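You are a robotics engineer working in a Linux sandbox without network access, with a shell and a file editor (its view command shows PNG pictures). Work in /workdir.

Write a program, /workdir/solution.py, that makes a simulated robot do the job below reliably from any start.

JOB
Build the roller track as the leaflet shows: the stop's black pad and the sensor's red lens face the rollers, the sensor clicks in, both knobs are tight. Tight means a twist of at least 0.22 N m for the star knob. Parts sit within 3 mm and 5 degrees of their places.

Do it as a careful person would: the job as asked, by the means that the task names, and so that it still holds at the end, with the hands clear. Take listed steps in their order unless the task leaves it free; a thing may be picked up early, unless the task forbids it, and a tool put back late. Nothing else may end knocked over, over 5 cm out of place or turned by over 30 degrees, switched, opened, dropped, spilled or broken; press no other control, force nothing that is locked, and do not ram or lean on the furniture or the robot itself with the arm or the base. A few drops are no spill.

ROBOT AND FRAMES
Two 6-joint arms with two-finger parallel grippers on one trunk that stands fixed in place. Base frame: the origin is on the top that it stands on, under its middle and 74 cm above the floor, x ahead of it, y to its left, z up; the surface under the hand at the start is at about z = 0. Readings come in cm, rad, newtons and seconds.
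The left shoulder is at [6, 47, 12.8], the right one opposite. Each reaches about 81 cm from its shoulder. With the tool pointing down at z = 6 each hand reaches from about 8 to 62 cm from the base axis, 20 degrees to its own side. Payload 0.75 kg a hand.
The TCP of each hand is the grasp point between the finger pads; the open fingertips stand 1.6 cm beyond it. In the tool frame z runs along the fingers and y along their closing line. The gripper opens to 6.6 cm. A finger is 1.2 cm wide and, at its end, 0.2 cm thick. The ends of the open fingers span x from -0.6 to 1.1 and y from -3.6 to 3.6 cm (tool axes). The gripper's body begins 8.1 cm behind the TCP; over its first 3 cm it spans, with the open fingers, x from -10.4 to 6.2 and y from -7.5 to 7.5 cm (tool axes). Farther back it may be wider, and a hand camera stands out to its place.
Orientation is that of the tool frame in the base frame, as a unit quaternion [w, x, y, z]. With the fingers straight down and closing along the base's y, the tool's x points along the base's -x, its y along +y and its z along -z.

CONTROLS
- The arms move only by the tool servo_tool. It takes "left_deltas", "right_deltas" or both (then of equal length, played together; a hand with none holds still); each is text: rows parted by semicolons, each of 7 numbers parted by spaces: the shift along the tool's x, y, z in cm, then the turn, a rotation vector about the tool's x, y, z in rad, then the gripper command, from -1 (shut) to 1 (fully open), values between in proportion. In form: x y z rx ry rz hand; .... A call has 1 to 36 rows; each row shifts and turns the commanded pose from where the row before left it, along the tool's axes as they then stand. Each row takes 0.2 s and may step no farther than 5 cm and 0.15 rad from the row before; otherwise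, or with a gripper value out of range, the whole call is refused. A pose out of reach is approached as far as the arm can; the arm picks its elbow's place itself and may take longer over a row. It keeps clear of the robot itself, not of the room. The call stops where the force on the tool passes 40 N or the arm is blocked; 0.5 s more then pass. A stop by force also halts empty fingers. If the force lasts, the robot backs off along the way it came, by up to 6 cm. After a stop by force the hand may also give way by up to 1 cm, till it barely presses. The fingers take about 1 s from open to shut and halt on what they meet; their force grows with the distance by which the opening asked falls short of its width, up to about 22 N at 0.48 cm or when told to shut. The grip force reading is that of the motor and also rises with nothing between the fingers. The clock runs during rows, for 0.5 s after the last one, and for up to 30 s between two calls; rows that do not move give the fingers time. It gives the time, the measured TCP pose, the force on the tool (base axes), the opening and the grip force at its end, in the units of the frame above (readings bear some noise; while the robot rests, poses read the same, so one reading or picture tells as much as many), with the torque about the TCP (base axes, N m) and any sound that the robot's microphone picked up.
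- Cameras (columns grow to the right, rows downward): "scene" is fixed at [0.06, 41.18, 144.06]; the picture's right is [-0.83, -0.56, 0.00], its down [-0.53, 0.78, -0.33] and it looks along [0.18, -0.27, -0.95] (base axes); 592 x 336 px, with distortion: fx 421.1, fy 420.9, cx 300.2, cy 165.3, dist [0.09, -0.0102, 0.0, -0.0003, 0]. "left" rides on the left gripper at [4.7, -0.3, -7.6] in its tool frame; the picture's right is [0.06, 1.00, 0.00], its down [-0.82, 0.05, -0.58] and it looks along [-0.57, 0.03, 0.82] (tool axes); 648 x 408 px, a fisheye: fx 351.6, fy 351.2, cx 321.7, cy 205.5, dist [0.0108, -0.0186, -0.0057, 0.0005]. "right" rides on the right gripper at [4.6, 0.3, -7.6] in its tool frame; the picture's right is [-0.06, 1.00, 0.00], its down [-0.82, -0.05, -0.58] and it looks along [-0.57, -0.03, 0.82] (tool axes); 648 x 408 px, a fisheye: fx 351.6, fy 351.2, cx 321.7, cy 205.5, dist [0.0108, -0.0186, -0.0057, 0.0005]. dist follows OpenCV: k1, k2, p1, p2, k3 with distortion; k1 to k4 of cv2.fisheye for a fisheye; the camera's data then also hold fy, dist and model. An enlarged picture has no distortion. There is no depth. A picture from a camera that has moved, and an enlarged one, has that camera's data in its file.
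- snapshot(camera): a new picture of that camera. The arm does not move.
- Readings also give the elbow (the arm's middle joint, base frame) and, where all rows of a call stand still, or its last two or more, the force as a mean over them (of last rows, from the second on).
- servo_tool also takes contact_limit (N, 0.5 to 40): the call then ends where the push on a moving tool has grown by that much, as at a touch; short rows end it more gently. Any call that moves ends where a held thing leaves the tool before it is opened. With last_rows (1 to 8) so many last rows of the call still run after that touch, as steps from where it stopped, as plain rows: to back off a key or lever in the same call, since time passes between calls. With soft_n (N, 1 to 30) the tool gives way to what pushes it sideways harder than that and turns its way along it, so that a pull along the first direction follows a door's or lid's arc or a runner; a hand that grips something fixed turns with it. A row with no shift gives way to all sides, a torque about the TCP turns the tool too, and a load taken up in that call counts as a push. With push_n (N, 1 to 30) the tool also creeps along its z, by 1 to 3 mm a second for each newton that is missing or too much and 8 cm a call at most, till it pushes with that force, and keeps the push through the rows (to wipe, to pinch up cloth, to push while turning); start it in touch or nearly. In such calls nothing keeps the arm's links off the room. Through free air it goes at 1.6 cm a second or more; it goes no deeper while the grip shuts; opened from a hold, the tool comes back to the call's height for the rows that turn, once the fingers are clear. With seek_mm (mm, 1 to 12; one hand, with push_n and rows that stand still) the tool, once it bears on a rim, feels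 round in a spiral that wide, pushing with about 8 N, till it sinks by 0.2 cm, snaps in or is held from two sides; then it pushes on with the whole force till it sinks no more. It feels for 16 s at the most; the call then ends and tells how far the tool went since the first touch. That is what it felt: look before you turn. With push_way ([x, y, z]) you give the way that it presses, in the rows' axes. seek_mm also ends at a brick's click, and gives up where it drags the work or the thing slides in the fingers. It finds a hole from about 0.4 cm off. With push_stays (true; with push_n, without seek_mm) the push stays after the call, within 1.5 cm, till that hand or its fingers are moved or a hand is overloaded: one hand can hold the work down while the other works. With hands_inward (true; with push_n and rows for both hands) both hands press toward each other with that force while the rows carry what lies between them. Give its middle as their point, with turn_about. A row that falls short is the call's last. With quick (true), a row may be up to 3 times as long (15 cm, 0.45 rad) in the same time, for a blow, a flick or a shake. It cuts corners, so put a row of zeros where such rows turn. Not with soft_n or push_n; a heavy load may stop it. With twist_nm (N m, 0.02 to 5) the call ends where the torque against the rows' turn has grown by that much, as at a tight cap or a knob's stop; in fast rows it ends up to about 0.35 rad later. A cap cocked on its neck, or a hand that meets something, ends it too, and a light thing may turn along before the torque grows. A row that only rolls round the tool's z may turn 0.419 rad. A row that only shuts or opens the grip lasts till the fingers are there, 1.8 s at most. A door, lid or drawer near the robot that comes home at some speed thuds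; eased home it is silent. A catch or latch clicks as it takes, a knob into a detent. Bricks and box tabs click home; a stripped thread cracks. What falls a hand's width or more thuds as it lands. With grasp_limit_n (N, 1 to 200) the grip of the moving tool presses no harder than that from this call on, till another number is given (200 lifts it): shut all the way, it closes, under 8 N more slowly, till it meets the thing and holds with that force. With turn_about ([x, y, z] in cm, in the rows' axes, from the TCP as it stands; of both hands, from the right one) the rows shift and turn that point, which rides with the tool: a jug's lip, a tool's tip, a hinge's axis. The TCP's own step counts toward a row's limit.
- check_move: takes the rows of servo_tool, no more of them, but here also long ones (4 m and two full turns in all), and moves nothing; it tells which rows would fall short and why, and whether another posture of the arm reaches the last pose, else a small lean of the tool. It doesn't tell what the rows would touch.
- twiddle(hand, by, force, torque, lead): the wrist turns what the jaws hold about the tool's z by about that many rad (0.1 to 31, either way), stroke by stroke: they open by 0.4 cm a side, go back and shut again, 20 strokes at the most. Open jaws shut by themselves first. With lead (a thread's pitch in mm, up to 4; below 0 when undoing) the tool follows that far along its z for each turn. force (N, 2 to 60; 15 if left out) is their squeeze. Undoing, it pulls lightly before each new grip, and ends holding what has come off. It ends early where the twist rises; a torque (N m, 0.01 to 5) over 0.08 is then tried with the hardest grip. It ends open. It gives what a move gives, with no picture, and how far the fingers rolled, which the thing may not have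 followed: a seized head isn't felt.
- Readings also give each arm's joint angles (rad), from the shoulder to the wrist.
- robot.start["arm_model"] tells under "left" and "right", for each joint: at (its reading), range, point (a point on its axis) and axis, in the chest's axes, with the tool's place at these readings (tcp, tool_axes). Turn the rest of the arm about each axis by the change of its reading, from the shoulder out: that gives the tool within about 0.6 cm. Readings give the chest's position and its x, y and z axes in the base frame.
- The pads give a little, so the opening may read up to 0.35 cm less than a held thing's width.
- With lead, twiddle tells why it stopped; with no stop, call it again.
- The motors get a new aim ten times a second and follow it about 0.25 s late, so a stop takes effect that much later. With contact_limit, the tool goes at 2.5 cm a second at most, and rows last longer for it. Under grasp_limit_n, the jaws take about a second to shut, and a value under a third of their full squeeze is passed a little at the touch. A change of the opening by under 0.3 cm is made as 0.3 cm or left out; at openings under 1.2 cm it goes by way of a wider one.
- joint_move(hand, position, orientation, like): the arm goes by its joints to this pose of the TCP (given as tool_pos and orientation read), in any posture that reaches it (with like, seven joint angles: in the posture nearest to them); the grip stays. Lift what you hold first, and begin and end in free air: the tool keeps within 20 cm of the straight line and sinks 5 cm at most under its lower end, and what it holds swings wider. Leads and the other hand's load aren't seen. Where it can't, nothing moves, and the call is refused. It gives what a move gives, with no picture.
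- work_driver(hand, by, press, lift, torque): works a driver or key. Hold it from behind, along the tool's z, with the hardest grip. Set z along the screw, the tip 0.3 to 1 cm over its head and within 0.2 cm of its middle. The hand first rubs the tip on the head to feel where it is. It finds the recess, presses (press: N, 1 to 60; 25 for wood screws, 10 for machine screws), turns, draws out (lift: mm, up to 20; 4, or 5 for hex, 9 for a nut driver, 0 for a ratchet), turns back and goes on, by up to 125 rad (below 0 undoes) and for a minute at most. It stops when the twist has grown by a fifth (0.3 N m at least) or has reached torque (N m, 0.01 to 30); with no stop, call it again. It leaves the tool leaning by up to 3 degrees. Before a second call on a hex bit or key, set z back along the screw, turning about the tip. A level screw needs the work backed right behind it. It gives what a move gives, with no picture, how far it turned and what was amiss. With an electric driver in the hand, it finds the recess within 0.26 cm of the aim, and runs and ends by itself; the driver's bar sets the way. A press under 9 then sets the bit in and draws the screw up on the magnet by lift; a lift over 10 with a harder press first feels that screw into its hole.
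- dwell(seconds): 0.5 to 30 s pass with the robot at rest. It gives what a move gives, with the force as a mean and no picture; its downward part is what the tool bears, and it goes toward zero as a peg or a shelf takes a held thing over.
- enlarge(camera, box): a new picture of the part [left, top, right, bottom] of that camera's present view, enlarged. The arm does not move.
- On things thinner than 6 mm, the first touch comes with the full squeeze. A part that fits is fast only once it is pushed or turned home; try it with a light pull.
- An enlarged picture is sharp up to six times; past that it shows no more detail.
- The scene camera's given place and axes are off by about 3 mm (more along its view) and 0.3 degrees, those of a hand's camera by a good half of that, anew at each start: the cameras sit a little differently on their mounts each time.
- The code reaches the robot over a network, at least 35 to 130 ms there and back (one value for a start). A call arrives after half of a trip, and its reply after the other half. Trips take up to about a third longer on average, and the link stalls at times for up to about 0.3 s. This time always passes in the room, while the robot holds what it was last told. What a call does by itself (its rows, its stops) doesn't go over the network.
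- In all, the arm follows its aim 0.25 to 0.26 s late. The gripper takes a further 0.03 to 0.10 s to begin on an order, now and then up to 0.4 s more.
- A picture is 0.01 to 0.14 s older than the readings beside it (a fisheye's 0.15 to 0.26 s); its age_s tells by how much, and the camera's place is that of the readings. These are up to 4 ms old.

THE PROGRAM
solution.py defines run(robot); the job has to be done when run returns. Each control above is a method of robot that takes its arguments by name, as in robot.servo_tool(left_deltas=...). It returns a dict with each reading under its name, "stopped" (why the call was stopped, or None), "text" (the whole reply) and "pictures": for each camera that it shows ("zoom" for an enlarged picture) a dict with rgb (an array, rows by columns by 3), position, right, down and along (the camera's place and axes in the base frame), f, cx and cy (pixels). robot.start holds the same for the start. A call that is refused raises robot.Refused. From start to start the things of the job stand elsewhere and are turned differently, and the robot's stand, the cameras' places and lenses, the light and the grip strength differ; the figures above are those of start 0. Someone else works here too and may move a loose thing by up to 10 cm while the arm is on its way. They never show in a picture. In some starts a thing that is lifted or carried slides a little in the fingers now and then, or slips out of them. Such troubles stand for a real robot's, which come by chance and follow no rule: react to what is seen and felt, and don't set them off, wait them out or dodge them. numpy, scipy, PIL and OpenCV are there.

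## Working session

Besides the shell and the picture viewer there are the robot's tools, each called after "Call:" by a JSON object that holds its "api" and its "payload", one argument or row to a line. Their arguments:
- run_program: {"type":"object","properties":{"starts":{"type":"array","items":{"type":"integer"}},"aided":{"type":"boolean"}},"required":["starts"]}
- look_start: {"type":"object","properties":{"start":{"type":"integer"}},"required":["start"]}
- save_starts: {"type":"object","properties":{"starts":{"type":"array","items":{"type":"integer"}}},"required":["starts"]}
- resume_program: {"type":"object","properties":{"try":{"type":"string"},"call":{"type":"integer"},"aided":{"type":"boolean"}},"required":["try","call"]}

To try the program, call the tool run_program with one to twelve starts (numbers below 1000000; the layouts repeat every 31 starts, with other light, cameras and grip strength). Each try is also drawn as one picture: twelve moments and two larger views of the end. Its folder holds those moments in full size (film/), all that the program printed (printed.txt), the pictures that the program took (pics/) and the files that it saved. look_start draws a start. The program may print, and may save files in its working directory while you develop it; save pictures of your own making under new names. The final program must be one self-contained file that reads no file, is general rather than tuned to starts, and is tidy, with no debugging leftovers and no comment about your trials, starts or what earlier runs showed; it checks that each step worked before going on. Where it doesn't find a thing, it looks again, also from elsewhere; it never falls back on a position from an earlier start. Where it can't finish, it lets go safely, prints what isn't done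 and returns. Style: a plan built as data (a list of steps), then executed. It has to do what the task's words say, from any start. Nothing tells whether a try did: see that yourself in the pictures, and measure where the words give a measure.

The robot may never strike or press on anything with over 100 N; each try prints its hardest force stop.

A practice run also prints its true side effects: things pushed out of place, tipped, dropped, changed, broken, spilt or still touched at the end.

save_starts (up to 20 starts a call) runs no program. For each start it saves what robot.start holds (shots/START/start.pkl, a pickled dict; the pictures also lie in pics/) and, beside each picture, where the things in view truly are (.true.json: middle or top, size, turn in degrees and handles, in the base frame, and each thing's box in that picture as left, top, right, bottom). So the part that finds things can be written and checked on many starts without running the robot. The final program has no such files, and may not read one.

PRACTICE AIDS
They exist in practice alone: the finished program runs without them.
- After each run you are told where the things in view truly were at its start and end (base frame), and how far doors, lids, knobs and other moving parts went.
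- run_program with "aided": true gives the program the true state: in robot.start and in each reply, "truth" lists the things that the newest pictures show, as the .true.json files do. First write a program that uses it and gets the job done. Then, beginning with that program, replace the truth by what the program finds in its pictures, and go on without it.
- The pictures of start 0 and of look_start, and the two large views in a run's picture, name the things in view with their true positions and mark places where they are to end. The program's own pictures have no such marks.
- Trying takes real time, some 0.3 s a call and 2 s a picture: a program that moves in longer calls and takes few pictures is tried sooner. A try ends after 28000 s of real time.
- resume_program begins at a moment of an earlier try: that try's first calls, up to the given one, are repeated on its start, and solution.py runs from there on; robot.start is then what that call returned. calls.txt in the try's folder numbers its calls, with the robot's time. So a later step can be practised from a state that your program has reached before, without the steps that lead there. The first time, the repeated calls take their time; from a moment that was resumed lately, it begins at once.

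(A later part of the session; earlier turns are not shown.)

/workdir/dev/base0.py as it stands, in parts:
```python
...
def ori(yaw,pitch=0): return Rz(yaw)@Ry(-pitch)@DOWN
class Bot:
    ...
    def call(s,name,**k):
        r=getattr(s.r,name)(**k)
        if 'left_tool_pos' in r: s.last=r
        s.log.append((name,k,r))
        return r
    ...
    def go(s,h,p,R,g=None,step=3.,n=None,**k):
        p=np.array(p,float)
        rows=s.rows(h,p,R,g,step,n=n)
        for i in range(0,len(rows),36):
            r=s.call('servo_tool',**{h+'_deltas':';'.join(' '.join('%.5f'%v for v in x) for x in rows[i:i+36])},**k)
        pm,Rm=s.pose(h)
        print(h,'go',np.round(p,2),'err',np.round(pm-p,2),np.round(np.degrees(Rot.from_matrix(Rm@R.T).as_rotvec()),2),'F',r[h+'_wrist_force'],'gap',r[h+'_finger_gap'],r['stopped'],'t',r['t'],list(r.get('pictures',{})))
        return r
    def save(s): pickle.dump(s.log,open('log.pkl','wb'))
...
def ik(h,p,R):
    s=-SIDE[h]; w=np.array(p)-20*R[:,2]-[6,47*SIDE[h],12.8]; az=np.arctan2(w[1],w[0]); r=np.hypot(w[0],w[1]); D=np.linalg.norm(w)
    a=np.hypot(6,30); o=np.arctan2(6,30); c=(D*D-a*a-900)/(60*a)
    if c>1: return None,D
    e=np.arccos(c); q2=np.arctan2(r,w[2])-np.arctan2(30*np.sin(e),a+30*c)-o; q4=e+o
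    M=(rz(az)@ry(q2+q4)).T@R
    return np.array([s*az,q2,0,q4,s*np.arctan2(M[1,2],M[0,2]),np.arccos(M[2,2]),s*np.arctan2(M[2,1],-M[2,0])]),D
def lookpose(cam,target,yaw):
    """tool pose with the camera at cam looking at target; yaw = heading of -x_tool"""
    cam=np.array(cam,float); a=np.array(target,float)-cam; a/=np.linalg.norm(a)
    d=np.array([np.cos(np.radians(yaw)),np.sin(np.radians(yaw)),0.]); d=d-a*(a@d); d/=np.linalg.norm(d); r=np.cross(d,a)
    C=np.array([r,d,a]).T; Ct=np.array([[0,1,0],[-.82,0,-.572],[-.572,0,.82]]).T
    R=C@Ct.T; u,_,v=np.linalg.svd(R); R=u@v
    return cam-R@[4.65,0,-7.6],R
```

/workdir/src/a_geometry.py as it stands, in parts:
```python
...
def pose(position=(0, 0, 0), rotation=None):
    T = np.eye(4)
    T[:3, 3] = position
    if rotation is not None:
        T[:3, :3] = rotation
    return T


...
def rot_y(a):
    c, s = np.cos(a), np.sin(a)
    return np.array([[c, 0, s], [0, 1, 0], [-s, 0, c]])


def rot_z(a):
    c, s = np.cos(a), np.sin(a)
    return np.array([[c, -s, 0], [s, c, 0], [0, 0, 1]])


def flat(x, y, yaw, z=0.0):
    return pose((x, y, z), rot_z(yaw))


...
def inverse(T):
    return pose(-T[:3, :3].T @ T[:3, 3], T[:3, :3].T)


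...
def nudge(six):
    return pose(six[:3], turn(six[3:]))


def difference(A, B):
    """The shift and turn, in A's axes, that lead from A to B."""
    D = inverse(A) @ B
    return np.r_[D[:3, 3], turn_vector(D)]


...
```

```bash
cd /workdir; cat > dev/t_err2.py <<'EOF'
exec(open('/workdir/dev/load.py').read())
SIDE={'left':1,'right':-1}
def fk(h,q):
    s=-SIDE[h]; p=np.array([6,47*SIDE[h],12.8]); R=rot_z(s*q[0])@rot_y(q[1]); p=p+R@[6,0,30]; R=R@rot_y(q[2]); p=p+R@[0,0,30]
    R=R@rot_z(s*q[3])@rot_y(q[4])@rot_z(s*q[5]); return pose(p+R@[0,0,20],R)
def grav(q):
    a=q[1]+q[2]; w=np.sin(a)*np.cos(q[4])+np.cos(a)*np.sin(q[4])*np.cos(q[3])
    t5=np.cos(a)*np.sin(q[4])*0+ (np.sin(a)*np.cos(q[4])*np.cos(q[3])+np.cos(a)*np.sin(q[4]))
    t4=-np.sin(a)*np.sin(q[4])*np.sin(q[3])
    return np.sin(q[1]+.197),np.sin(a),w,t4,t5
D=pickle.load(open('dev/err.pkl','rb'))
def model(h,x,p,mode):
    q=x[4][[0,1,3,4,5,6]]; qp=x[9][[0,1,3,4,5,6]]; g=grav(q); dq=p[:6].copy()
    if mode>=1: dq+=np.array([0,p[6]*(g[0]+.5*g[1]+.15*g[2]-.9),p[7]*(g[1]+.35*g[2]-1),p[8]*g[3],p[9]*g[4],0])
    if mode>=3: dq+=p[16:22]*(q-[1,.3,1.4,0,1.3,.5])
    T=x[3]@inverse(fk(h,q))@fk(h,q+dq)
    if mode>=2: T=T@nudge(p[10:16])
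    return T
for mode in (0,1,2,3):
 print('mode',mode)
 for st in (3,4,12):
  d=[x for x in D if x[0]==st]
  def res(p,raw=False):
    W=flat(30,0,0)@flat(*p[44:47])@flat(-30,0,0); r=[]
    for x in d:
        e=difference(model(x[1],x,p[:22] if x[1]=='left' else p[22:44],mode),W@x[5]); r.append(e/[1,1,1,DEG,DEG,DEG])
    r=np.array(r)
    return r if raw else np.r_[(r/[.03,.03,.03,.1,.1,.1]).ravel(),p[:44]/np.tile([.05]*10+[.1]*3+[.003]*3+[.02]*6,2),p[44:]/[.03,.03,.005]]
  s=least_squares(res,np.zeros(47)); r=res(s.x,True)
  for k,h in enumerate(('left','right')):
    p=s.x[22*k:22*k+22]; print(st,h,'res',r[30*k:30*k+30].std(0),'off',p[:6]/DEG,p[6:10]/DEG if mode else '',p[10:13] if mode>1 else '',p[13:16]/DEG if mode>1 else '',p[16:]/DEG if mode>2 else '')
EOF
python3 dev/t_err2.py
```

```text
mode 0
3 left res [0.05 0.07 0.04 0.11 0.12 0.08] off [ 1.04 -0.02  0.36 -1.7  -2.96  1.37]    
3 right res [0.06 0.07 0.04 0.07 0.11 0.08] off [-1.99 -0.66  0.58  4.93 -0.84 -0.78]    
4 left res [0.04 0.05 0.05 0.11 0.09 0.08] off [ 0.53  0.72 -0.74 -1.37  0.07  0.89]    
4 right res [0.04 0.06 0.05 0.11 0.11 0.08] off [ 0.91  0.52 -0.36 -2.64 -0.27  0.74]    
12 left res [0.05 0.05 0.03 0.12 0.13 0.04] off [ 0.55  0.01 -0.01 -0.85 -2.22 -1.01]    
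12 right res [0.06 0.06 0.04 0.09 0.13 0.1 ] off [-0.3  -0.34  0.22  1.77 -2.26  4.97]    
mode 1
3 left res [0.04 0.07 0.04 0.12 0.12 0.08] off [ 1.1  -0.13  0.45 -1.71 -2.98  1.44] [ 0.23  0.39  0.04 -0.21]   
3 right res [0.05 0.06 0.03 0.11 0.11 0.08] off [-1.94 -0.77  0.71  4.92 -0.84 -0.74] [ 0.18 -0.31  0.19 -0.34]   
4 left res [0.04 0.04 0.04 0.11 0.1  0.08] off [ 0.46  0.67 -0.65 -1.36  0.03  0.84] [-0.03 -0.07 -0.36  0.02]   
4 right res [0.05 0.05 0.03 0.1  0.13 0.09] off [ 0.87  0.64 -0.54 -2.63 -0.23  0.66] [-0.31  0.46 -0.55 -0.12]   
12 left res [0.05 0.05 0.03 0.12 0.13 0.04] off [ 0.57 -0.02 -0.   -0.86 -2.23 -0.99] [ 0.1  -0.23 -0.1  -0.01]   
12 right res [0.07 0.06 0.04 0.09 0.13 0.1 ] off [-0.28 -0.38  0.26  1.77 -2.27  4.99] [ 0.12 -0.36  0.3   0.2 ]   
mode 2
3 left res [0.04 0.05 0.04 0.14 0.12 0.08] off [ 1.15 -0.3   0.46 -1.68 -2.77  1.53] [ 0.31  0.48  0.12 -0.16] [-0.08 -0.01  0.13] [ 0.06 -0.13 -0.01] 
3 right res [0.05 0.04 0.03 0.11 0.11 0.07] off [-1.91 -0.9   0.6   4.88 -0.57 -0.74] [ 0.27 -0.26  0.49 -0.1 ] [-0.04  0.02  0.15] [-0.11 -0.12 -0.  ] 
4 left res [0.03 0.03 0.04 0.08 0.08 0.08] off [ 0.49  0.63 -0.57 -1.32  0.06  0.81] [-0.03 -0.13  0.04  0.12] [-0.09 -0.02  0.  ] [ 0.01 -0.16 -0.  ] 
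4 right res [0.04 0.04 0.03 0.09 0.12 0.08] off [ 0.93  0.52 -0.51 -2.63 -0.05  0.76] [-0.24  0.53 -0.1  -0.14] [-0.1   0.02  0.08] [-0.09 -0.14  0.  ] 
12 left res [0.05 0.04 0.03 0.11 0.14 0.04] off [ 0.59 -0.17  0.17 -0.91 -2.21 -0.88] [ 0.13 -0.13  0.18  0.01] [-0.08 -0.02  0.04] [ 0.09 -0.08  0.  ] 
12 right res [0.05 0.05 0.04 0.1  0.13 0.1 ] off [-0.24 -0.46  0.12  1.74 -2.05  4.95] [ 0.16 -0.3   0.42  0.26] [-0.08  0.01  0.13] [-0.08 -0.02  0.02] 
mode 3
3 left res [0.03 0.05 0.04 0.14 0.12 0.07] off [ 1.21 -0.35  0.62 -1.69 -2.82  1.59] [ 0.07  0.75  0.23 -0.73] [-0.08 -0.02  0.12] [ 0.06 -0.12 -0.01] [ 0.09 -0.21 -0.45  0.17 -0.54 -0.01]
3 right res [0.04 0.04 0.03 0.09 0.12 0.08] off [-1.85 -0.94  0.8   4.88 -0.74 -0.67] [ 0.11 -0.29  0.45 -0.08] [-0.05  0.02  0.13] [-0.1  -0.11 -0.  ] [ 0.16 -0.34 -0.51  0.16 -0.33 -0.01]
4 left res [0.03 0.02 0.04 0.08 0.08 0.08] off [ 0.47  0.65 -0.57 -1.32  0.13  0.76] [-0.99  0.61 -0.17 -0.04] [-0.08 -0.01  0.03] [ 0.02 -0.16 -0.  ] [-0.06  0.86  0.12 -0.28  0.04 -0.03]
4 right res [0.03 0.03 0.03 0.09 0.12 0.11] off [ 0.98  0.6  -0.52 -2.65 -0.17  0.8 ] [ 0.25  0.22  0.6  -0.05] [-0.09  0.02 -0.  ] [-0.09 -0.14  0.  ] [-0.55 -0.54 -0.    0.58  0.14 -0.01]
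12 left res [0.05 0.04 0.03 0.11 0.14 0.04] off [ 0.66  0.02 -0.01 -0.92 -2.16 -0.82] [-0.49  0.34 -0.94 -0.08] [-0.08 -0.02  0.03] [ 0.09 -0.07  0.  ] [-0.01  0.43  0.02 -0.98  0.03  0.01]
12 right res [0.04 0.05 0.04 0.1  0.12 0.09] off [-0.26 -0.65  0.49  1.74 -2.18  4.95] [ 0.2  -0.58 -0.82 -0.07] [-0.08  0.02  0.1 ] [-0.08 -0.01  0.02] [ 0.25 -0.33 -0.41 -0.99 -0.49  0.04]
```

```bash
cd /workdir; cat > solution.py <<'EOF'
import sys; sys.path.insert(0,'/workdir/dev')
from base0 import *
import base0
base0.print=lambda *a,**k:None
def look(b,h,cam,tgt,yaw,box=None):
    p,R=lookpose(cam,tgt,yaw); q,D=ik(h,p,R)
    if q is None or D>60 or abs(q[6])>2.9: return
    b.go(h,p,R); b.call('dwell',seconds=.5); b.call('snapshot',camera=h); b.call('enlarge',camera=h,box=box or [190,60,450,320])
def run(robot):
    b=Bot(robot); h='left'; out=[]
    p0=np.array([30,3,8.]); R0=ori(0)
    b.go('right',[30,-30,22],ori(0))
    b.go(h,p0+[0,0,8],R0); b.go(h,p0,R0); q0=ik(h,p0,R0)[0]
    for j in (0,1,3,4,5,6):
        for d in (.4,.8,1.2,1.6,1.2,.8,.4,0,-.4,-.8,-1.2,-.8,-.4,0):
            q=q0.copy(); q[j]+=np.radians(d); r=b.go(h,*fk(h,q)); out.append((j,q,r[h+'_joint angles'],r[h+'_wrist_force']))
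    pickle.dump(out,open('hyst.pkl','wb'))
    b.go(h,[29,3,3],R0,g=-1)
    for z in np.r_[np.arange(2.6,-1.5,-.4),np.arange(-1,3.1,.8)]:
        r=b.go(h,[29,3,z],R0); print('press',round(z,1),r[h+'_tool_pos'],r[h+'_wrist_force'],r['stopped'])
        if r['stopped']: break
        b.call('snapshot',camera=h)
    b.go(h,[29,3,18],R0,g=1); b.call('snapshot',camera=h)
    for cam,tgt,yaw in (([28,33,24],[38,33,0],0),([36,34,17],[44,33,0],0),([32,22,18],[42,31,0],50),([26,36,20],[32,30,0],-90),([43,27,20],[52,26,0],-10),([48,36,19],[52,28,0],-80),([47,22,13],[52,17,0],-45),([26,46,11],[36,46,0],0),([22,50,11],[37,46,0],-15),([32,47,13],[34,46,0],0)):
        look(b,h,cam,tgt,yaw)
    b.go(h,[30,40,22],R0); h='right'
    for cam,tgt,yaw in (([36,-34,20],[42,-47,2],-70),([27,-36,18],[28,-46,2],-90),([27,-44,22],[40,-48,2],-10),([56,-32,13],[66,-26,0],30),([58,-30,13],[65,-27,0],0),([54,-27,11],[68,-26,0],0)):
        look(b,h,cam,tgt,yaw)
    b.save()
EOF
```

```text
(no output)
```

Call:
{"api": "run_program", "payload": {
  "starts": [0],
  "aided": true
}}

```text
start 0: the program ran to its end; ended at 143 s after 185 calls; force stops 0; side effects: none; picture: runs/007_start0/film.png
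truly, at the start (base frame, cm): track frame middle [28.9, 3.7, 3.2], turned -82.0 degrees; steel roller middle [34.7, 38.3, 2.2], turned -90.0 degrees; steel roller middle [27.3, -21.6, 2.2], turned -93.0 degrees; steel roller middle [34.8, 27.1, 2.2], turned -90.0 degrees; steel roller middle [26.7, -32.8, 2.2], turned -93.0 degrees; brake roller middle [34.7, 32.7, 2.2], turned -90.0 degrees; brake roller middle [27.0, -27.2, 2.2], turned -93.0 degrees; end stop middle [35.2, -46.7, 2.5], turned -100.0 degrees; guide rail middle [51.5, 26.4, 0.8], turned 87.0 degrees; guide rail middle [56.5, -8.9, 0.8], turned -91.0 degrees; star knob middle [34.2, 46.4, 1.3], turned -68.0 degrees; star knob middle [30.8, 53.0, 1.3], turned -79.0 degrees; photo sensor middle [65.7, -26.2, 1.0], turned -32.0 degrees; roller cradle middle [27.0, -27.3, 1.3], turned -93.0 degrees; roller cradle middle [34.7, 32.6, 1.3], turned -90.0 degrees; leaflet middle [69.5, 3.7, 13.3], turned -90.0 degrees
truly, at the end (base frame, cm): track frame middle [28.9, 3.7, 3.2], turned -82.0 degrees; steel roller middle [20.8, 51.3, 2.2], turned -52.0 degrees; steel roller middle [27.3, -21.6, 2.2], turned -93.0 degrees; steel roller middle [27.1, 42.3, 2.2], turned -52.0 degrees; steel roller middle [26.7, -32.8, 2.2], turned -93.0 degrees; brake roller middle [23.7, 46.7, 2.2], turned -52.0 degrees; brake roller middle [27.0, -27.2, 2.2], turned -93.0 degrees; end stop middle [35.2, -46.7, 2.5], turned -100.0 degrees; guide rail middle [51.5, 26.4, 0.8], turned 87.0 degrees; guide rail middle [56.5, -8.9, 0.8], turned -91.0 degrees; star knob middle [23.0, 57.7, 1.3], turned -97.0 degrees; star knob middle [25.6, 59.8, 1.3], turned -107.0 degrees; photo sensor middle [65.7, -26.2, 1.0], turned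 -32.0 degrees; roller cradle middle [24.0, 46.8, 1.3], turned -52.0 degrees; leaflet middle [69.5, 3.7, 13.3], turned -90.0 degrees; roller cradle middle [27.0, -27.3, 1.3], turned -93.0 degrees
press 2.6 [29.45, 2.85, 3.24] [0.9, 0.3, 1.9] None
press 2.2 [29.48, 2.82, 2.77] [0.4, -1.0, 2.0] None
press 1.8 [29.48, 2.77, 2.37] [2.6, -0.5, 1.5] None
press 1.4 [29.43, 2.84, 1.98] [0.0, 0.5, 2.2] None
press 1.0 [29.45, 2.81, 1.62] [0.4, -0.1, 1.2] None
press 0.6 [29.46, 2.8, 1.24] [0.8, -0.5, 1.8] None
press 0.2 [29.46, 2.8, 1.21] [0.0, 1.5, 9.6] None
press -0.2 [29.46, 2.8, 1.21] [-0.6, 2.1, 15.2] None
press -0.6 [29.46, 2.81, 1.21] [-1.9, 6.2, 19.8] None
press -1.0 [29.47, 2.81, 1.21] [-3.6, 11.0, 23.4] None
press -1.4 [29.47, 2.81, 1.2] [-5.1, 10.2, 27.5] None
press -1.0 [29.47, 2.81, 1.21] [-3.3, 8.3, 23.9] None
press -0.2 [29.46, 2.81, 1.21] [-2.7, 5.3, 14.2] None
press 0.6 [29.45, 2.8, 1.22] [-0.1, 3.5, 2.8] None
press 1.4 [29.25, 3.17, 1.2] [-2.7, 3.9, -0.2] None
press 2.2 [29.11, 3.36, 1.34] [-1.1, 1.6, -1.7] None
press 3.0 [29.11, 3.36, 1.86] [0.5, 0.4, -2.4] None
```

```bash
cd /workdir; python3 - <<'EOF'
import pickle,numpy as np
np.set_printoptions(precision=2,suppress=True,linewidth=170)
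o=pickle.load(open('runs/007_start0/hyst.pkl','rb'))
for j in (0,1,3,4,5,6):
    x=[a for a in o if a[0]==j]; print(j,np.degrees([a[2][j]-o[-1][1][j] for a in x]))
print(np.degrees([np.array(a[2])-a[1] for a in o[13::14]]))
EOF
ls runs/007_start0/pics/*.png | xargs -n1 basename | tr '\n' ' '
```

```text
0 [ 0.03  0.49  0.83  1.29  1.29  1.12  0.72  0.2  -0.08 -0.6  -1.   -1.   -0.71 -0.31]
1 [0.08 0.65 0.82 1.34 1.34 1.34 1.34 1.34 1.05 0.65 0.08 0.08 0.08 0.08]
3 [-0.02  0.38  0.78  1.01  1.01  0.61  0.38  0.09 -0.31 -0.59 -1.4  -1.4  -0.88 -0.42]
4 [ 0.17  0.17  0.97  1.2   1.09  0.57  0.52  0.   -0.57 -0.57 -1.09 -1.2  -0.97 -0.17]
5 [ 0.37  0.83  1.06  1.74  1.63  1.06  0.37  0.37 -0.26 -0.26 -0.66 -1.06 -0.26 -0.03]
6 [ 0.43  0.89  0.89  1.23  1.29  1.12  1.01  0.43  0.43 -0.2  -0.77 -0.77 -0.71 -0.37]
[[-0.31  0.08  0.   -0.19 -0.11  0.02  0.03]
 [-0.2   0.08  0.   -0.08 -0.17  0.02  0.09]
 [-0.08  0.13  0.   -0.42  0.   -0.15  0.09]
 [-0.08  0.25  0.   -0.42 -0.17  0.02  0.03]
 [ 0.03  0.25  0.   -0.42 -0.29 -0.03  0.03]
 [ 0.03  0.36  0.   -0.42 -0.11  0.02 -0.37]]
000_left.png 000_right.png 000_scene.png 103_left.png 105_left.png 107_left.png 109_left.png 111_left.png 113_left.png 116_left.png 118_left.png 120_left.png 122_left.png 124_left.png 126_left.png 129_left.png 131_left.png 133_left.png 135_left.png 137_left.png 139_left.png 143_left.png 144_zoom.png 148_left.png 149_zoom.png 152_left.png 153_zoom.png 157_left.png 158_zoom.png 161_left.png 162_zoom.png 166_left.png 167_zoom.png 171_left.png 172_zoom.png 175_left.png 176_zoom.png 180_left.png 181_zoom.png 184_left.png 185_zoom.png 190_right.png 191_zoom.png 194_right.png 195_zoom.png 199_right.png 200_zoom.png 203_right.png 204_zoom.png 208_right.png 209_zoom.png 
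```

```bash
cd /workdir; ls -la . src dev runs; wc -l src/* dev/*.py; cat src/a_geometry.py
```

```text
.:
total 36
drwxr-xr-x  8 agent agent 4096 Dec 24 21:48 .
drwxr-xr-x 22 root  root  4096 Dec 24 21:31 ..
drwxr-xr-x  3 agent agent 4096 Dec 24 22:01 dev
drwxr-xr-x  2 agent agent 4096 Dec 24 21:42 pics
drwxr-xr-x 21 agent agent 4096 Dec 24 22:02 runs
drwxr-xr-x 18 agent agent 4096 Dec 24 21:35 shots
-rw-r--r--  1 agent agent 1740 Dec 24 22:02 solution.py
drwxr-xr-x  2 agent agent 4096 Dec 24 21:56 src
drwxr-xr-x  3 agent agent 4096 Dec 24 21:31 start0

dev:
total 212
drwxr-xr-x 3 agent agent   4096 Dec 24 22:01 .
drwxr-xr-x 8 agent agent   4096 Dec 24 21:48 ..
drwxr-xr-x 2 agent agent   4096 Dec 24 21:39 __pycache__
-rw-r--r-- 1 agent agent   3169 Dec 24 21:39 base0.py
-rw-r--r-- 1 agent agent   1493 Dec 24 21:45 cam0.py
-rw-r--r-- 1 agent agent 161169 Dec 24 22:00 err.pkl
-rw-r--r-- 1 agent agent   4030 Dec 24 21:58 load.py
-rw-r--r-- 1 agent agent   1193 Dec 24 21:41 mont.py
-rw-r--r-- 1 agent agent   4326 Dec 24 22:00 pmodels.py
-rw-r--r-- 1 agent agent    766 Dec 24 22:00 t_err.py
-rw-r--r-- 1 agent agent   1712 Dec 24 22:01 t_err2.py
-rw-r--r-- 1 agent agent   1875 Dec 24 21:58 t_finger.py
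-rw-r--r-- 1 agent agent   1798 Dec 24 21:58 t_frame.py

runs:
total 84
drwxr-xr-x 21 agent agent 4096 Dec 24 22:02 .
drwxr-xr-x  8 agent agent 4096 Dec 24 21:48 ..
drwxr-xr-x  4 agent agent 4096 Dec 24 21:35 002_start0
drwxr-xr-x  4 agent agent 4096 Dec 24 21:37 003_start0
drwxr-xr-x  4 agent agent 4096 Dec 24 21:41 004_start0
drwxr-xr-x  4 agent agent 4096 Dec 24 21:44 005_start1
drwxr-xr-x  4 agent agent 4096 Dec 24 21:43 005_start10
drwxr-xr-x  4 agent agent 4096 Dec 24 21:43 005_start11
drwxr-xr-x  4 agent agent 4096 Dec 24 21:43 005_start12
drwxr-xr-x  4 agent agent 4096 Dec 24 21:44 005_start2
drwxr-xr-x  4 agent agent 4096 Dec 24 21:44 005_start3
drwxr-xr-x  4 agent agent 4096 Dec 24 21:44 005_start4
drwxr-xr-x  4 agent agent 4096 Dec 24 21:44 005_start5
drwxr-xr-x  4 agent agent 4096 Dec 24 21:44 005_start6
drwxr-xr-x  4 agent agent 4096 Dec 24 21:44 005_start7
drwxr-xr-x  4 agent agent 4096 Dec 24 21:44 005_start8
drwxr-xr-x  4 agent agent 4096 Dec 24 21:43 005_start9
drwxr-xr-x  4 agent agent 4096 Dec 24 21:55 006_start12
drwxr-xr-x  4 agent agent 4096 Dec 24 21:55 006_start3
drwxr-xr-x  4 agent agent 4096 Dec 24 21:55 006_start4
drwxr-xr-x  4 agent agent 4096 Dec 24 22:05 007_start0

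src:
total 32
drwxr-xr-x 2 agent agent  4096 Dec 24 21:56 .
drwxr-xr-x 8 agent agent  4096 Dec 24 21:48 ..
-rw-r--r-- 1 agent agent  6103 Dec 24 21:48 a_geometry.py
-rw-r--r-- 1 agent agent 12764 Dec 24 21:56 c_vision.py
  182 src/a_geometry.py
  245 src/c_vision.py
   58 dev/base0.py
   23 dev/cam0.py
   68 dev/load.py
   18 dev/mont.py
   55 dev/pmodels.py
   12 dev/t_err.py
   31 dev/t_err2.py
   31 dev/t_finger.py
   28 dev/t_frame.py
  751 total
import itertools

import cv2
import numpy as np
from scipy.optimize import least_squares, minimize
from scipy.spatial import ConvexHull
from scipy.spatial.transform import Rotation

# --------------------------------------------------------------------------------------
# Poses: 4 x 4 matrices, lengths in cm, angles in rad
# --------------------------------------------------------------------------------------

DEG = np.pi / 180
UP = np.array([0.0, 0.0, 1.0])


def pose(position=(0, 0, 0), rotation=None):
    T = np.eye(4)
    T[:3, 3] = position
    if rotation is not None:
        T[:3, :3] = rotation
    return T


def turn(vector):
    return Rotation.from_rotvec(np.array(vector, float)).as_matrix()


def turn_vector(R):
    return Rotation.from_matrix(R[:3, :3]).as_rotvec()


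def rot_x(a):
    c, s = np.cos(a), np.sin(a)
    return np.array([[1, 0, 0], [0, c, -s], [0, s, c]])


def rot_y(a):
    c, s = np.cos(a), np.sin(a)
    return np.array([[c, 0, s], [0, 1, 0], [-s, 0, c]])


def rot_z(a):
    c, s = np.cos(a), np.sin(a)
    return np.array([[c, -s, 0], [s, c, 0], [0, 0, 1]])


def flat(x, y, yaw, z=0.0):
    return pose((x, y, z), rot_z(yaw))


def heading(T):
    return np.arctan2(T[1, 0], T[0, 0])


def inverse(T):
    return pose(-T[:3, :3].T @ T[:3, 3], T[:3, :3].T)


def apply(T, points):
    return np.asarray(points, float) @ T[:3, :3].T + T[:3, 3]


def nudge(six):
    return pose(six[:3], turn(six[3:]))


def difference(A, B):
    """The shift and turn, in A's axes, that lead from A to B."""
    D = inverse(A) @ B
    return np.r_[D[:3, 3], turn_vector(D)]


def shifted(T, by):
    return pose(T[:3, 3] + by, T[:3, :3])


def raised(T, by):
    return shifted(T, UP * by)


def between(A, B, share):
    return A @ nudge(difference(A, B) * share)


def unit(v):
    return v / (np.linalg.norm(v, axis=-1, keepdims=True) + 1e-12)


def wrap(angle, period=2 * np.pi):
    return (angle + period / 2) % period - period / 2


# --------------------------------------------------------------------------------------
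# Shapes: unions of convex solids, with points sampled along their edges
# --------------------------------------------------------------------------------------

def box(xs, ys, zs):
    return np.array(list(itertools.product(xs, ys, zs)), float)


def prism(profile, ys):
    """An x-z profile drawn out along y."""
    return np.array([(x, y, z) for x, z in profile for y in ys], float)


def lathe(profile, axis=2, at=(0, 0, 0), sides=24):
    """A profile of (place on the axis, radius) turned about a coordinate axis."""
    a = (np.arange(sides) + 0.5) * 2 * np.pi / sides
    rings = [np.c_[r * np.cos(a), r * np.sin(a), np.full(sides, h)] for h, r in profile]
    return np.roll(np.vstack(rings), axis - 2, axis=1) + at


class Solid:
    """A convex solid. Its looks name the colour feature in which it stands out."""

    def __init__(self, points, looks=None, hole=False):
        self.points, self.looks, self.hole = points, looks, hole
        self.hull = ConvexHull(points)
        self.planes = np.unique(self.hull.equations.round(6), axis=0)
        self.centre = (points.max(0) + points.min(0)) / 2
        self.radius = np.linalg.norm(points - self.centre, axis=1).max()

    def depth(self, points):
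        """How far the points lie inside; below zero outside."""
        return -(points @ self.planes[:, :3].T + self.planes[:, 3]).max(axis=1)

    def edges(self):
        hull = self.hull
        for i, (corners, others) in enumerate(zip(hull.simplices, hull.neighbors)):
            for k, j in enumerate(others):
                a, b = hull.equations[i, :3], hull.equations[j, :3]
                if j > i and a @ b < 0.9999:
                    yield self.points[np.delete(corners, k)], a, b

    def blocks(self, points, eye):
        """Which lines of sight from the points to the eye pass through the solid."""
        start = points @ self.planes[:, :3].T + self.planes[:, 3] + 0.015
        slope = (self.planes[:, :3] @ eye + self.planes[:, 3] + 0.015) - start
        cut = -start / np.where(np.abs(slope) < 1e-9, 1e-9, slope)
        enter = np.where(slope < -1e-9, cut, 0).max(axis=1)
        leave = np.where(slope < -1e-9, 1, cut).min(axis=1)
        return np.maximum(enter, 0) < np.minimum(leave, 1)


class Shape:
    def __init__(self, solids, spacing=0.3):
        self.solids = [s for s in solids if not s.hole]
        self.corners = np.vstack([s.points for s in self.solids])
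        rows, looks = [], []
        for solid in solids:
            for (p, q), a, b in solid.edges() if solid.looks else ():
                length = np.linalg.norm(q - p)
                if solid.hole and max(a[2], b[2]) < 0.99:
                    continue
                count = max(1, int(length / spacing + 0.37))
                for share in (np.arange(count) + 0.5) / count:
                    rows.append(np.r_[p + share * (q - p), (q - p) / length, a, b,
                                      length / count, solid.hole])
                    looks.append(solid.looks)
        rows, looks = np.array(rows).reshape(-1, 14), np.array(looks)
        keep = np.ones(len(rows), bool)
        P, A, B, hole = rows[:, :3], rows[:, 6:9], rows[:, 9:12], rows[:, 13] > 0
        sharp = (A * B).sum(1) < 0.9
        for solid in self.solids:
            for out, inside in ((A, B), (B, A)):
                keep &= hole | ~sharp | (solid.depth(P + 0.02 * (out - inside)) < 0)
            keep &= hole | (solid.depth(P + 0.02 * (A + B)) < 0)
        self.at, self.along, self.a, self.b = P[keep], rows[keep, 3:6], A[keep], B[keep]
        self.length, self.hole, self.sharp, self.looks = rows[keep, 12], hole[keep], sharp[keep], looks[keep]

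    def blocks(self, points, eye):
        hidden = np.zeros(len(points), bool)
        way = unit(points - eye)
        for solid in self.solids:
            near = np.linalg.norm(np.cross(solid.centre - eye, way), axis=1) < solid.radius
            near &= ~hidden
            if near.any():
                hidden[near] = solid.blocks(points[near], eye)
        return hidden
```

```bash
cd /workdir; cat src/c_vision.py
```

```text
# --------------------------------------------------------------------------------------
# Pictures, and fitting shapes to the edges in them
# --------------------------------------------------------------------------------------

# The mix of red, green and blue in which a surface is brighter than what is around it.
FEATURES = {"top": (1.0, 0, 0), "wood": (1.0, 0, -0.7), "yellow": (0.5, 0.5, -1.0),
            "red": (1.0, -1.0, 0), "blue": (-0.5, -1.0, 1.5), "dark": (-0.3, -0.7, 0)}


class View:
    """A picture; `mount` is the camera's pose on its carrier (a hand, or the room)."""

    def __init__(self, picture, mount=None):
        self.rgb = np.asarray(picture["rgb"])[..., :3]
        self.focus = np.array([picture["f"], picture.get("fy", picture["f"])])
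        self.centre = np.array([picture["cx"], picture["cy"]], float)
        self.fisheye = picture.get("model") == "fisheye"
        self.dist = list(picture.get("dist", np.zeros(5)))
        axes = np.array([picture["right"], picture["down"], picture["along"]]).T
        self.given = pose(picture["position"], Rotation.from_matrix(axes).as_matrix())
        self.mount = self.given if mount is None else mount
        self.size = np.array(self.rgb.shape[1::-1])
        self.image = cv2.GaussianBlur(self.rgb.astype(np.float32), (0, 0), 0.7)

    def pixels(self, X):
        """Where points given in the camera's axes show in the picture."""
        k = self.dist
        if self.fisheye:
            r = np.hypot(X[..., 0], X[..., 1]) + 1e-9
            t = np.minimum(np.arctan2(r, X[..., 2]), 1.2)
            t2 = t * t
            u = X[..., :2] * (t * (1 + t2 * (k[0] + t2 * (k[1] + t2 * (k[2] + t2 * k[3])))) / r)[..., None]
        else:
            u = X[..., :2] / np.maximum(X[..., 2:], 1e-3)
            r2 = np.minimum((u * u).sum(-1, keepdims=True), 3.0)
            u = u * (1 + r2 * (k[0] + r2 * k[1]))
        return u * self.focus + self.centre

    def rays(self, pixels):
        """Directions, in the camera's axes, of the lines of sight through the pixels."""
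        goal = (np.asarray(pixels, float) - self.centre) / self.focus
        u = goal.copy()
        for _ in range(15):
            r = np.linalg.norm(u, axis=-1, keepdims=True) + 1e-9
            X = np.concatenate([u * np.sin(r) / r, np.cos(r)] if self.fisheye else [u, np.ones_like(r)], -1)
            u = u + goal - (self.pixels(X) - self.centre) / self.focus
        return unit(X)

    def inside(self, pixels, margin=3):
        return ((pixels > margin) & (pixels < self.size - 1 - margin)).all(axis=-1)

    def colours(self, pixels):
        shape = pixels.shape[:-1]
        grid = pixels.astype(np.float32).reshape(shape[0], -1, 2)
        found = cv2.remap(self.image, grid[..., 0], grid[..., 1], cv2.INTER_LINEAR, borderMode=cv2.BORDER_REPLICATE)
        return found.reshape(shape + (3,))


class Edges:
    """The edge points of a shape that show in a view, and the way across each of them."""

    def __init__(self, view, shape, in_camera, blockers, up):
        eye = inverse(in_camera)[:3, 3]
        sight = unit(eye - shape.at)
        see_a, see_b = (shape.a * sight).sum(1), (shape.b * sight).sum(1)
        rank_a = np.where(see_a > 0.08, shape.a @ up, -9)
        rank_b = np.where(see_b > 0.08, shape.b @ up, -9)
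        outline = (see_a > 0) != (see_b > 0)
        first = np.where(outline, see_a > 0, rank_a > rank_b)[:, None]
        face, other = np.where(first, shape.a, shape.b), np.where(first, shape.b, shape.a)
        level = face @ up > 0.9
        keep = outline | (shape.sharp & level & (np.minimum(see_a, see_b) > 0))
        keep &= (shape.looks != "top") | level
        keep &= (shape.looks != "dark") | outline
        X = apply(in_camera, shape.at)
        keep &= (X[:, 2] > 0.3 * np.linalg.norm(X, axis=1)) & view.inside(view.pixels(X))
        index = np.flatnonzero(keep)
        index = index[~shape.blocks(shape.at[index], eye)]
        for blocker, place in blockers:
            back = inverse(place)
            index = index[~blocker.blocks(apply(back, X[index]), back[:3, 3])]
        self.view, self.at, self.looks = view, shape.at[index], shape.looks[index]
        X, R = X[index], in_camera[:3, :3]
        self.pixels = view.pixels(X)
        step = view.pixels(X + 0.01 * shape.along[index] @ R.T) - self.pixels
        self.across = unit(step[:, ::-1] * [1, -1])
        inward = np.where(shape.sharp[index, None], np.cross(face[index], shape.along[index]), -face[index])
        inward *= np.where(shape.sharp[index], -np.sign((inward * other[index]).sum(1)), 1)[:, None]
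        side = ((view.pixels(X + 0.01 * inward @ R.T) - self.pixels) * self.across).sum(1)
        self.across *= (np.sign(side) * np.where(shape.hole[index], -1, 1))[:, None]
        self.share = np.minimum(np.linalg.norm(step, axis=1) * 100 * shape.length[index] / 5, 1.5)
        self.mix = np.array([FEATURES.get(name, (0, 0, 0)) for name in self.looks]).reshape(-1, 3)

    def __len__(self):
        return len(self.at)

    def contrast(self, change):
        """How well changes of colour across the edges suit their looks."""
        signed = (change * self.mix[:, None]).sum(-1)
        return np.where((self.looks == "any")[:, None], np.linalg.norm(change, axis=-1) * 0.6, signed)

    def search(self, reach):
        """For each point the nearest clear edge: how far across it lies, and its strength."""
        steps = np.arange(-reach - 2, reach + 2.1, 0.5)
        line = self.view.colours(self.pixels[:, None] + steps[:, None] * self.across[:, None])
        strength = self.contrast((line[:, 4:] - line[:, :-4]) / 2)
        middle, places = strength[:, 1:-1], steps[3:-3]
        peak = (middle >= strength[:, :-2]) & (middle > strength[:, 2:]) & (middle > 2.5)
        merit = np.where(peak, np.sqrt(np.abs(middle)) * np.exp(-0.5 * (places / reach) ** 2), 0)
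        best, each = merit.argmax(1), np.arange(len(self))
        a, b, c = (strength[each, best + k] for k in range(3))
        offset = places[best] + 0.25 * (a - c) / np.minimum(a - 2 * b + c, -1e-6)
        found = merit[each, best] > 0
        return np.where(found, offset, 0), np.where(found, b, 0)


class Thing:
    """A shape at a pose: in the room, or in the tool's axes while `hand` holds it."""

    def __init__(self, name, shape, place, spread=(0, 0, 0, 0, 0, 0)):
        self.name, self.shape, self.pose, self.hand = name, shape, place, None
        self.spread = np.array(spread, float)
        self.seated = False


class Fit:
    """Brings the things' edges onto those in the views, by moving the things and the carrier.

    `spread` is a square root of the covariance of the carrier's pose, in its own axes; each
    thing may move by its own spread. `others` only hide what lies behind them.
    """

    def __init__(self, views, carrier, spread, things, others=()):
        self.views, self.things, self.others = views, list(things), list(others)
        self.start = [carrier] + [t.pose for t in self.things]
        self.root = np.zeros((6 * len(self.start),) * 2)
        for k, s in enumerate([spread] + [t.spread for t in self.things]):
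            self.root[6 * k:6 * k + 6, 6 * k:6 * k + 6] = s if np.ndim(s) == 2 else np.diag(s)
        self.x = np.zeros(len(self.root))

    @property
    def poses(self):
        steps = (self.root @ self.x).reshape(-1, 6)
        return [T @ nudge(step) for T, step in zip(self.start, steps)]

    @property
    def carrier(self):
        return self.poses[0]

    def pose_of(self, thing):
        return self.poses[1 + self.things.index(thing)]

    def edges(self):
        """Yields each thing's edges in each view, and how their pixels move with the unknowns."""
        carrier, *places = self.poses
        bodies = list(zip(self.things + self.others, places + [t.pose for t in self.others]))
        for view in self.views:
            on_hand, in_room = inverse(view.mount), inverse(carrier @ view.mount)
            seen = [(t.shape, (on_hand if t.hand else in_room) @ place) for t, place in bodies]
            for k, thing in enumerate(self.things):
                T = seen[k][1]
                edges = Edges(view, thing.shape, T, seen[:k] + seen[k + 1:], T[:3, :3].T @ in_room[:3, 2])
                if not len(edges):
                    continue
                X = apply(T, edges.at)
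                slope = np.stack([(view.pixels(X + d) - edges.pixels) * 1e3 for d in np.eye(3) * 1e-3], -1)
                J = np.zeros((len(X), 2, len(self.x)))
                own = slope @ T[:3, :3]
                J[:, :, 6 * k + 6:6 * k + 12] = np.dstack([own, np.cross(edges.at[:, None], own)])
                if not thing.hand:
                    own = slope @ view.mount[:3, :3].T
                    J[:, :, :6] = -np.dstack([own, np.cross(apply(view.mount, X)[:, None], own)])
                yield thing, edges, J @ self.root

    def refine(self, reaches=(6, 4, 3, 2, 2)):
        for reach in reaches:
            rows = [(np.einsum("ni,nij->nj", e.across, J), *e.search(reach), e.share) for _, e, J in self.edges()]
            if not rows:
                break
            J, offset, strength, share = map(np.concatenate, zip(*rows))
            base = share * np.minimum(strength / 10, 1)
            step = np.zeros(len(self.x))
            for width in np.geomspace(reach, max(0.6, reach / 5), 5):
                weight = base / (1 + ((offset - J @ step) / width) ** 2) ** 2
                self.information = (J.T * weight) @ J + np.eye(len(step))
                step = np.linalg.solve(self.information, J.T @ (weight * offset) - self.x)
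            self.x = self.x + step
        return self.rate()

    def rate(self):
        """Notes for each thing how much edge should show, and what share of it does."""
        shown, met = dict.fromkeys(self.things, 1e-6), dict.fromkeys(self.things, 0.0)
        for thing, edges, _ in self.edges():
            offset, strength = edges.search(2)
            shown[thing] += edges.share.sum()
            met[thing] += edges.share @ (np.minimum(strength / 6, 1) * np.exp(-0.5 * (offset / 1.2) ** 2))
        self.shown, self.match = shown, {t: met[t] / shown[t] for t in shown}
        self.score = sum(met.values()) - 0.4 * sum(shown.values()) - 0.5 * self.x @ self.x
        return self

    def guesses(self, count):
        """The most promising values of the unknowns, from a grid over their main effects."""
        parts = [(e, J) for _, e, J in self.edges() if e.view is self.views[0]]
        if not parts:
            return []
        pixels, across, mix, share = (np.concatenate([getattr(e, n) for e, _ in parts])
                                      for n in ("pixels", "across", "mix", "share"))
        J = np.concatenate([J for _, J in parts])
        pick = np.searchsorted(np.cumsum(share), (np.arange(160) + 0.5) / 160 * share.sum())
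        pixels, across, mix, J = pixels[pick], across[pick], mix[pick], J[pick]
        _, sizes, ways = np.linalg.svd(J.reshape(-1, J.shape[2]) / np.sqrt(len(J)), full_matrices=False)
        pitch = 2.5
        while np.prod(2 * (3 * sizes[:4] // pitch) + 1) > 30000:
            pitch *= 1.1
        axes = [np.arange(-n, n + 1) * pitch / (s + 1e-9) for s in sizes[:4] for n in [3 * s // pitch]]
        grid = np.stack(np.meshgrid(*axes), -1).reshape(-1, 4)
        grid = grid[(grid ** 2).sum(1) < 13] @ ways[:4]
        view = self.views[0]
        soft = cv2.GaussianBlur(view.image, (0, 0), 0.55 * pitch)
        slopes = [cv2.Sobel(soft, cv2.CV_32F, *d, borderType=cv2.BORDER_REPLICATE) * pitch / 8 for d in ((1, 0), (0, 1))]
        merit = -0.5 * (grid ** 2).sum(1)
        for p, n, m, j in zip(pixels, across, mix, J):
            at = p + grid @ j.T
            col, row = np.clip(at + 0.5, 0, view.size - 1).astype(int).T
            change, aside = (slopes[0][row, col] * a + slopes[1][row, col] * b for a, b in (n, (n[1], -n[0])))
            if m.any():
                value = change @ m - 0.7 * np.abs(aside @ m)
            else:
                value = 0.4 * (np.linalg.norm(change, axis=1) - np.linalg.norm(aside, axis=1))
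            merit += np.where(view.inside(at), np.clip(value / 25, -0.3, 1), 0.15)
        best = []
        while len(best) < count and merit.max() > -np.inf:
            best.append(grid[merit.argmax()])
            merit[np.linalg.norm((grid - best[-1]) @ ways[:4].T * sizes[:4], axis=1) < 2.2 * pitch] = -np.inf
        return [self.x + step for step in best]

    def solve(self, count=3):
        tries = []
        for x in [self.x] + self.guesses(count):
            self.x = x
            tries.append((self.refine((7, 5, 3, 2)).score, self.x))
        self.x = max(tries, key=lambda t: t[0])[1]
        return self.refine((3, 2, 2))
```

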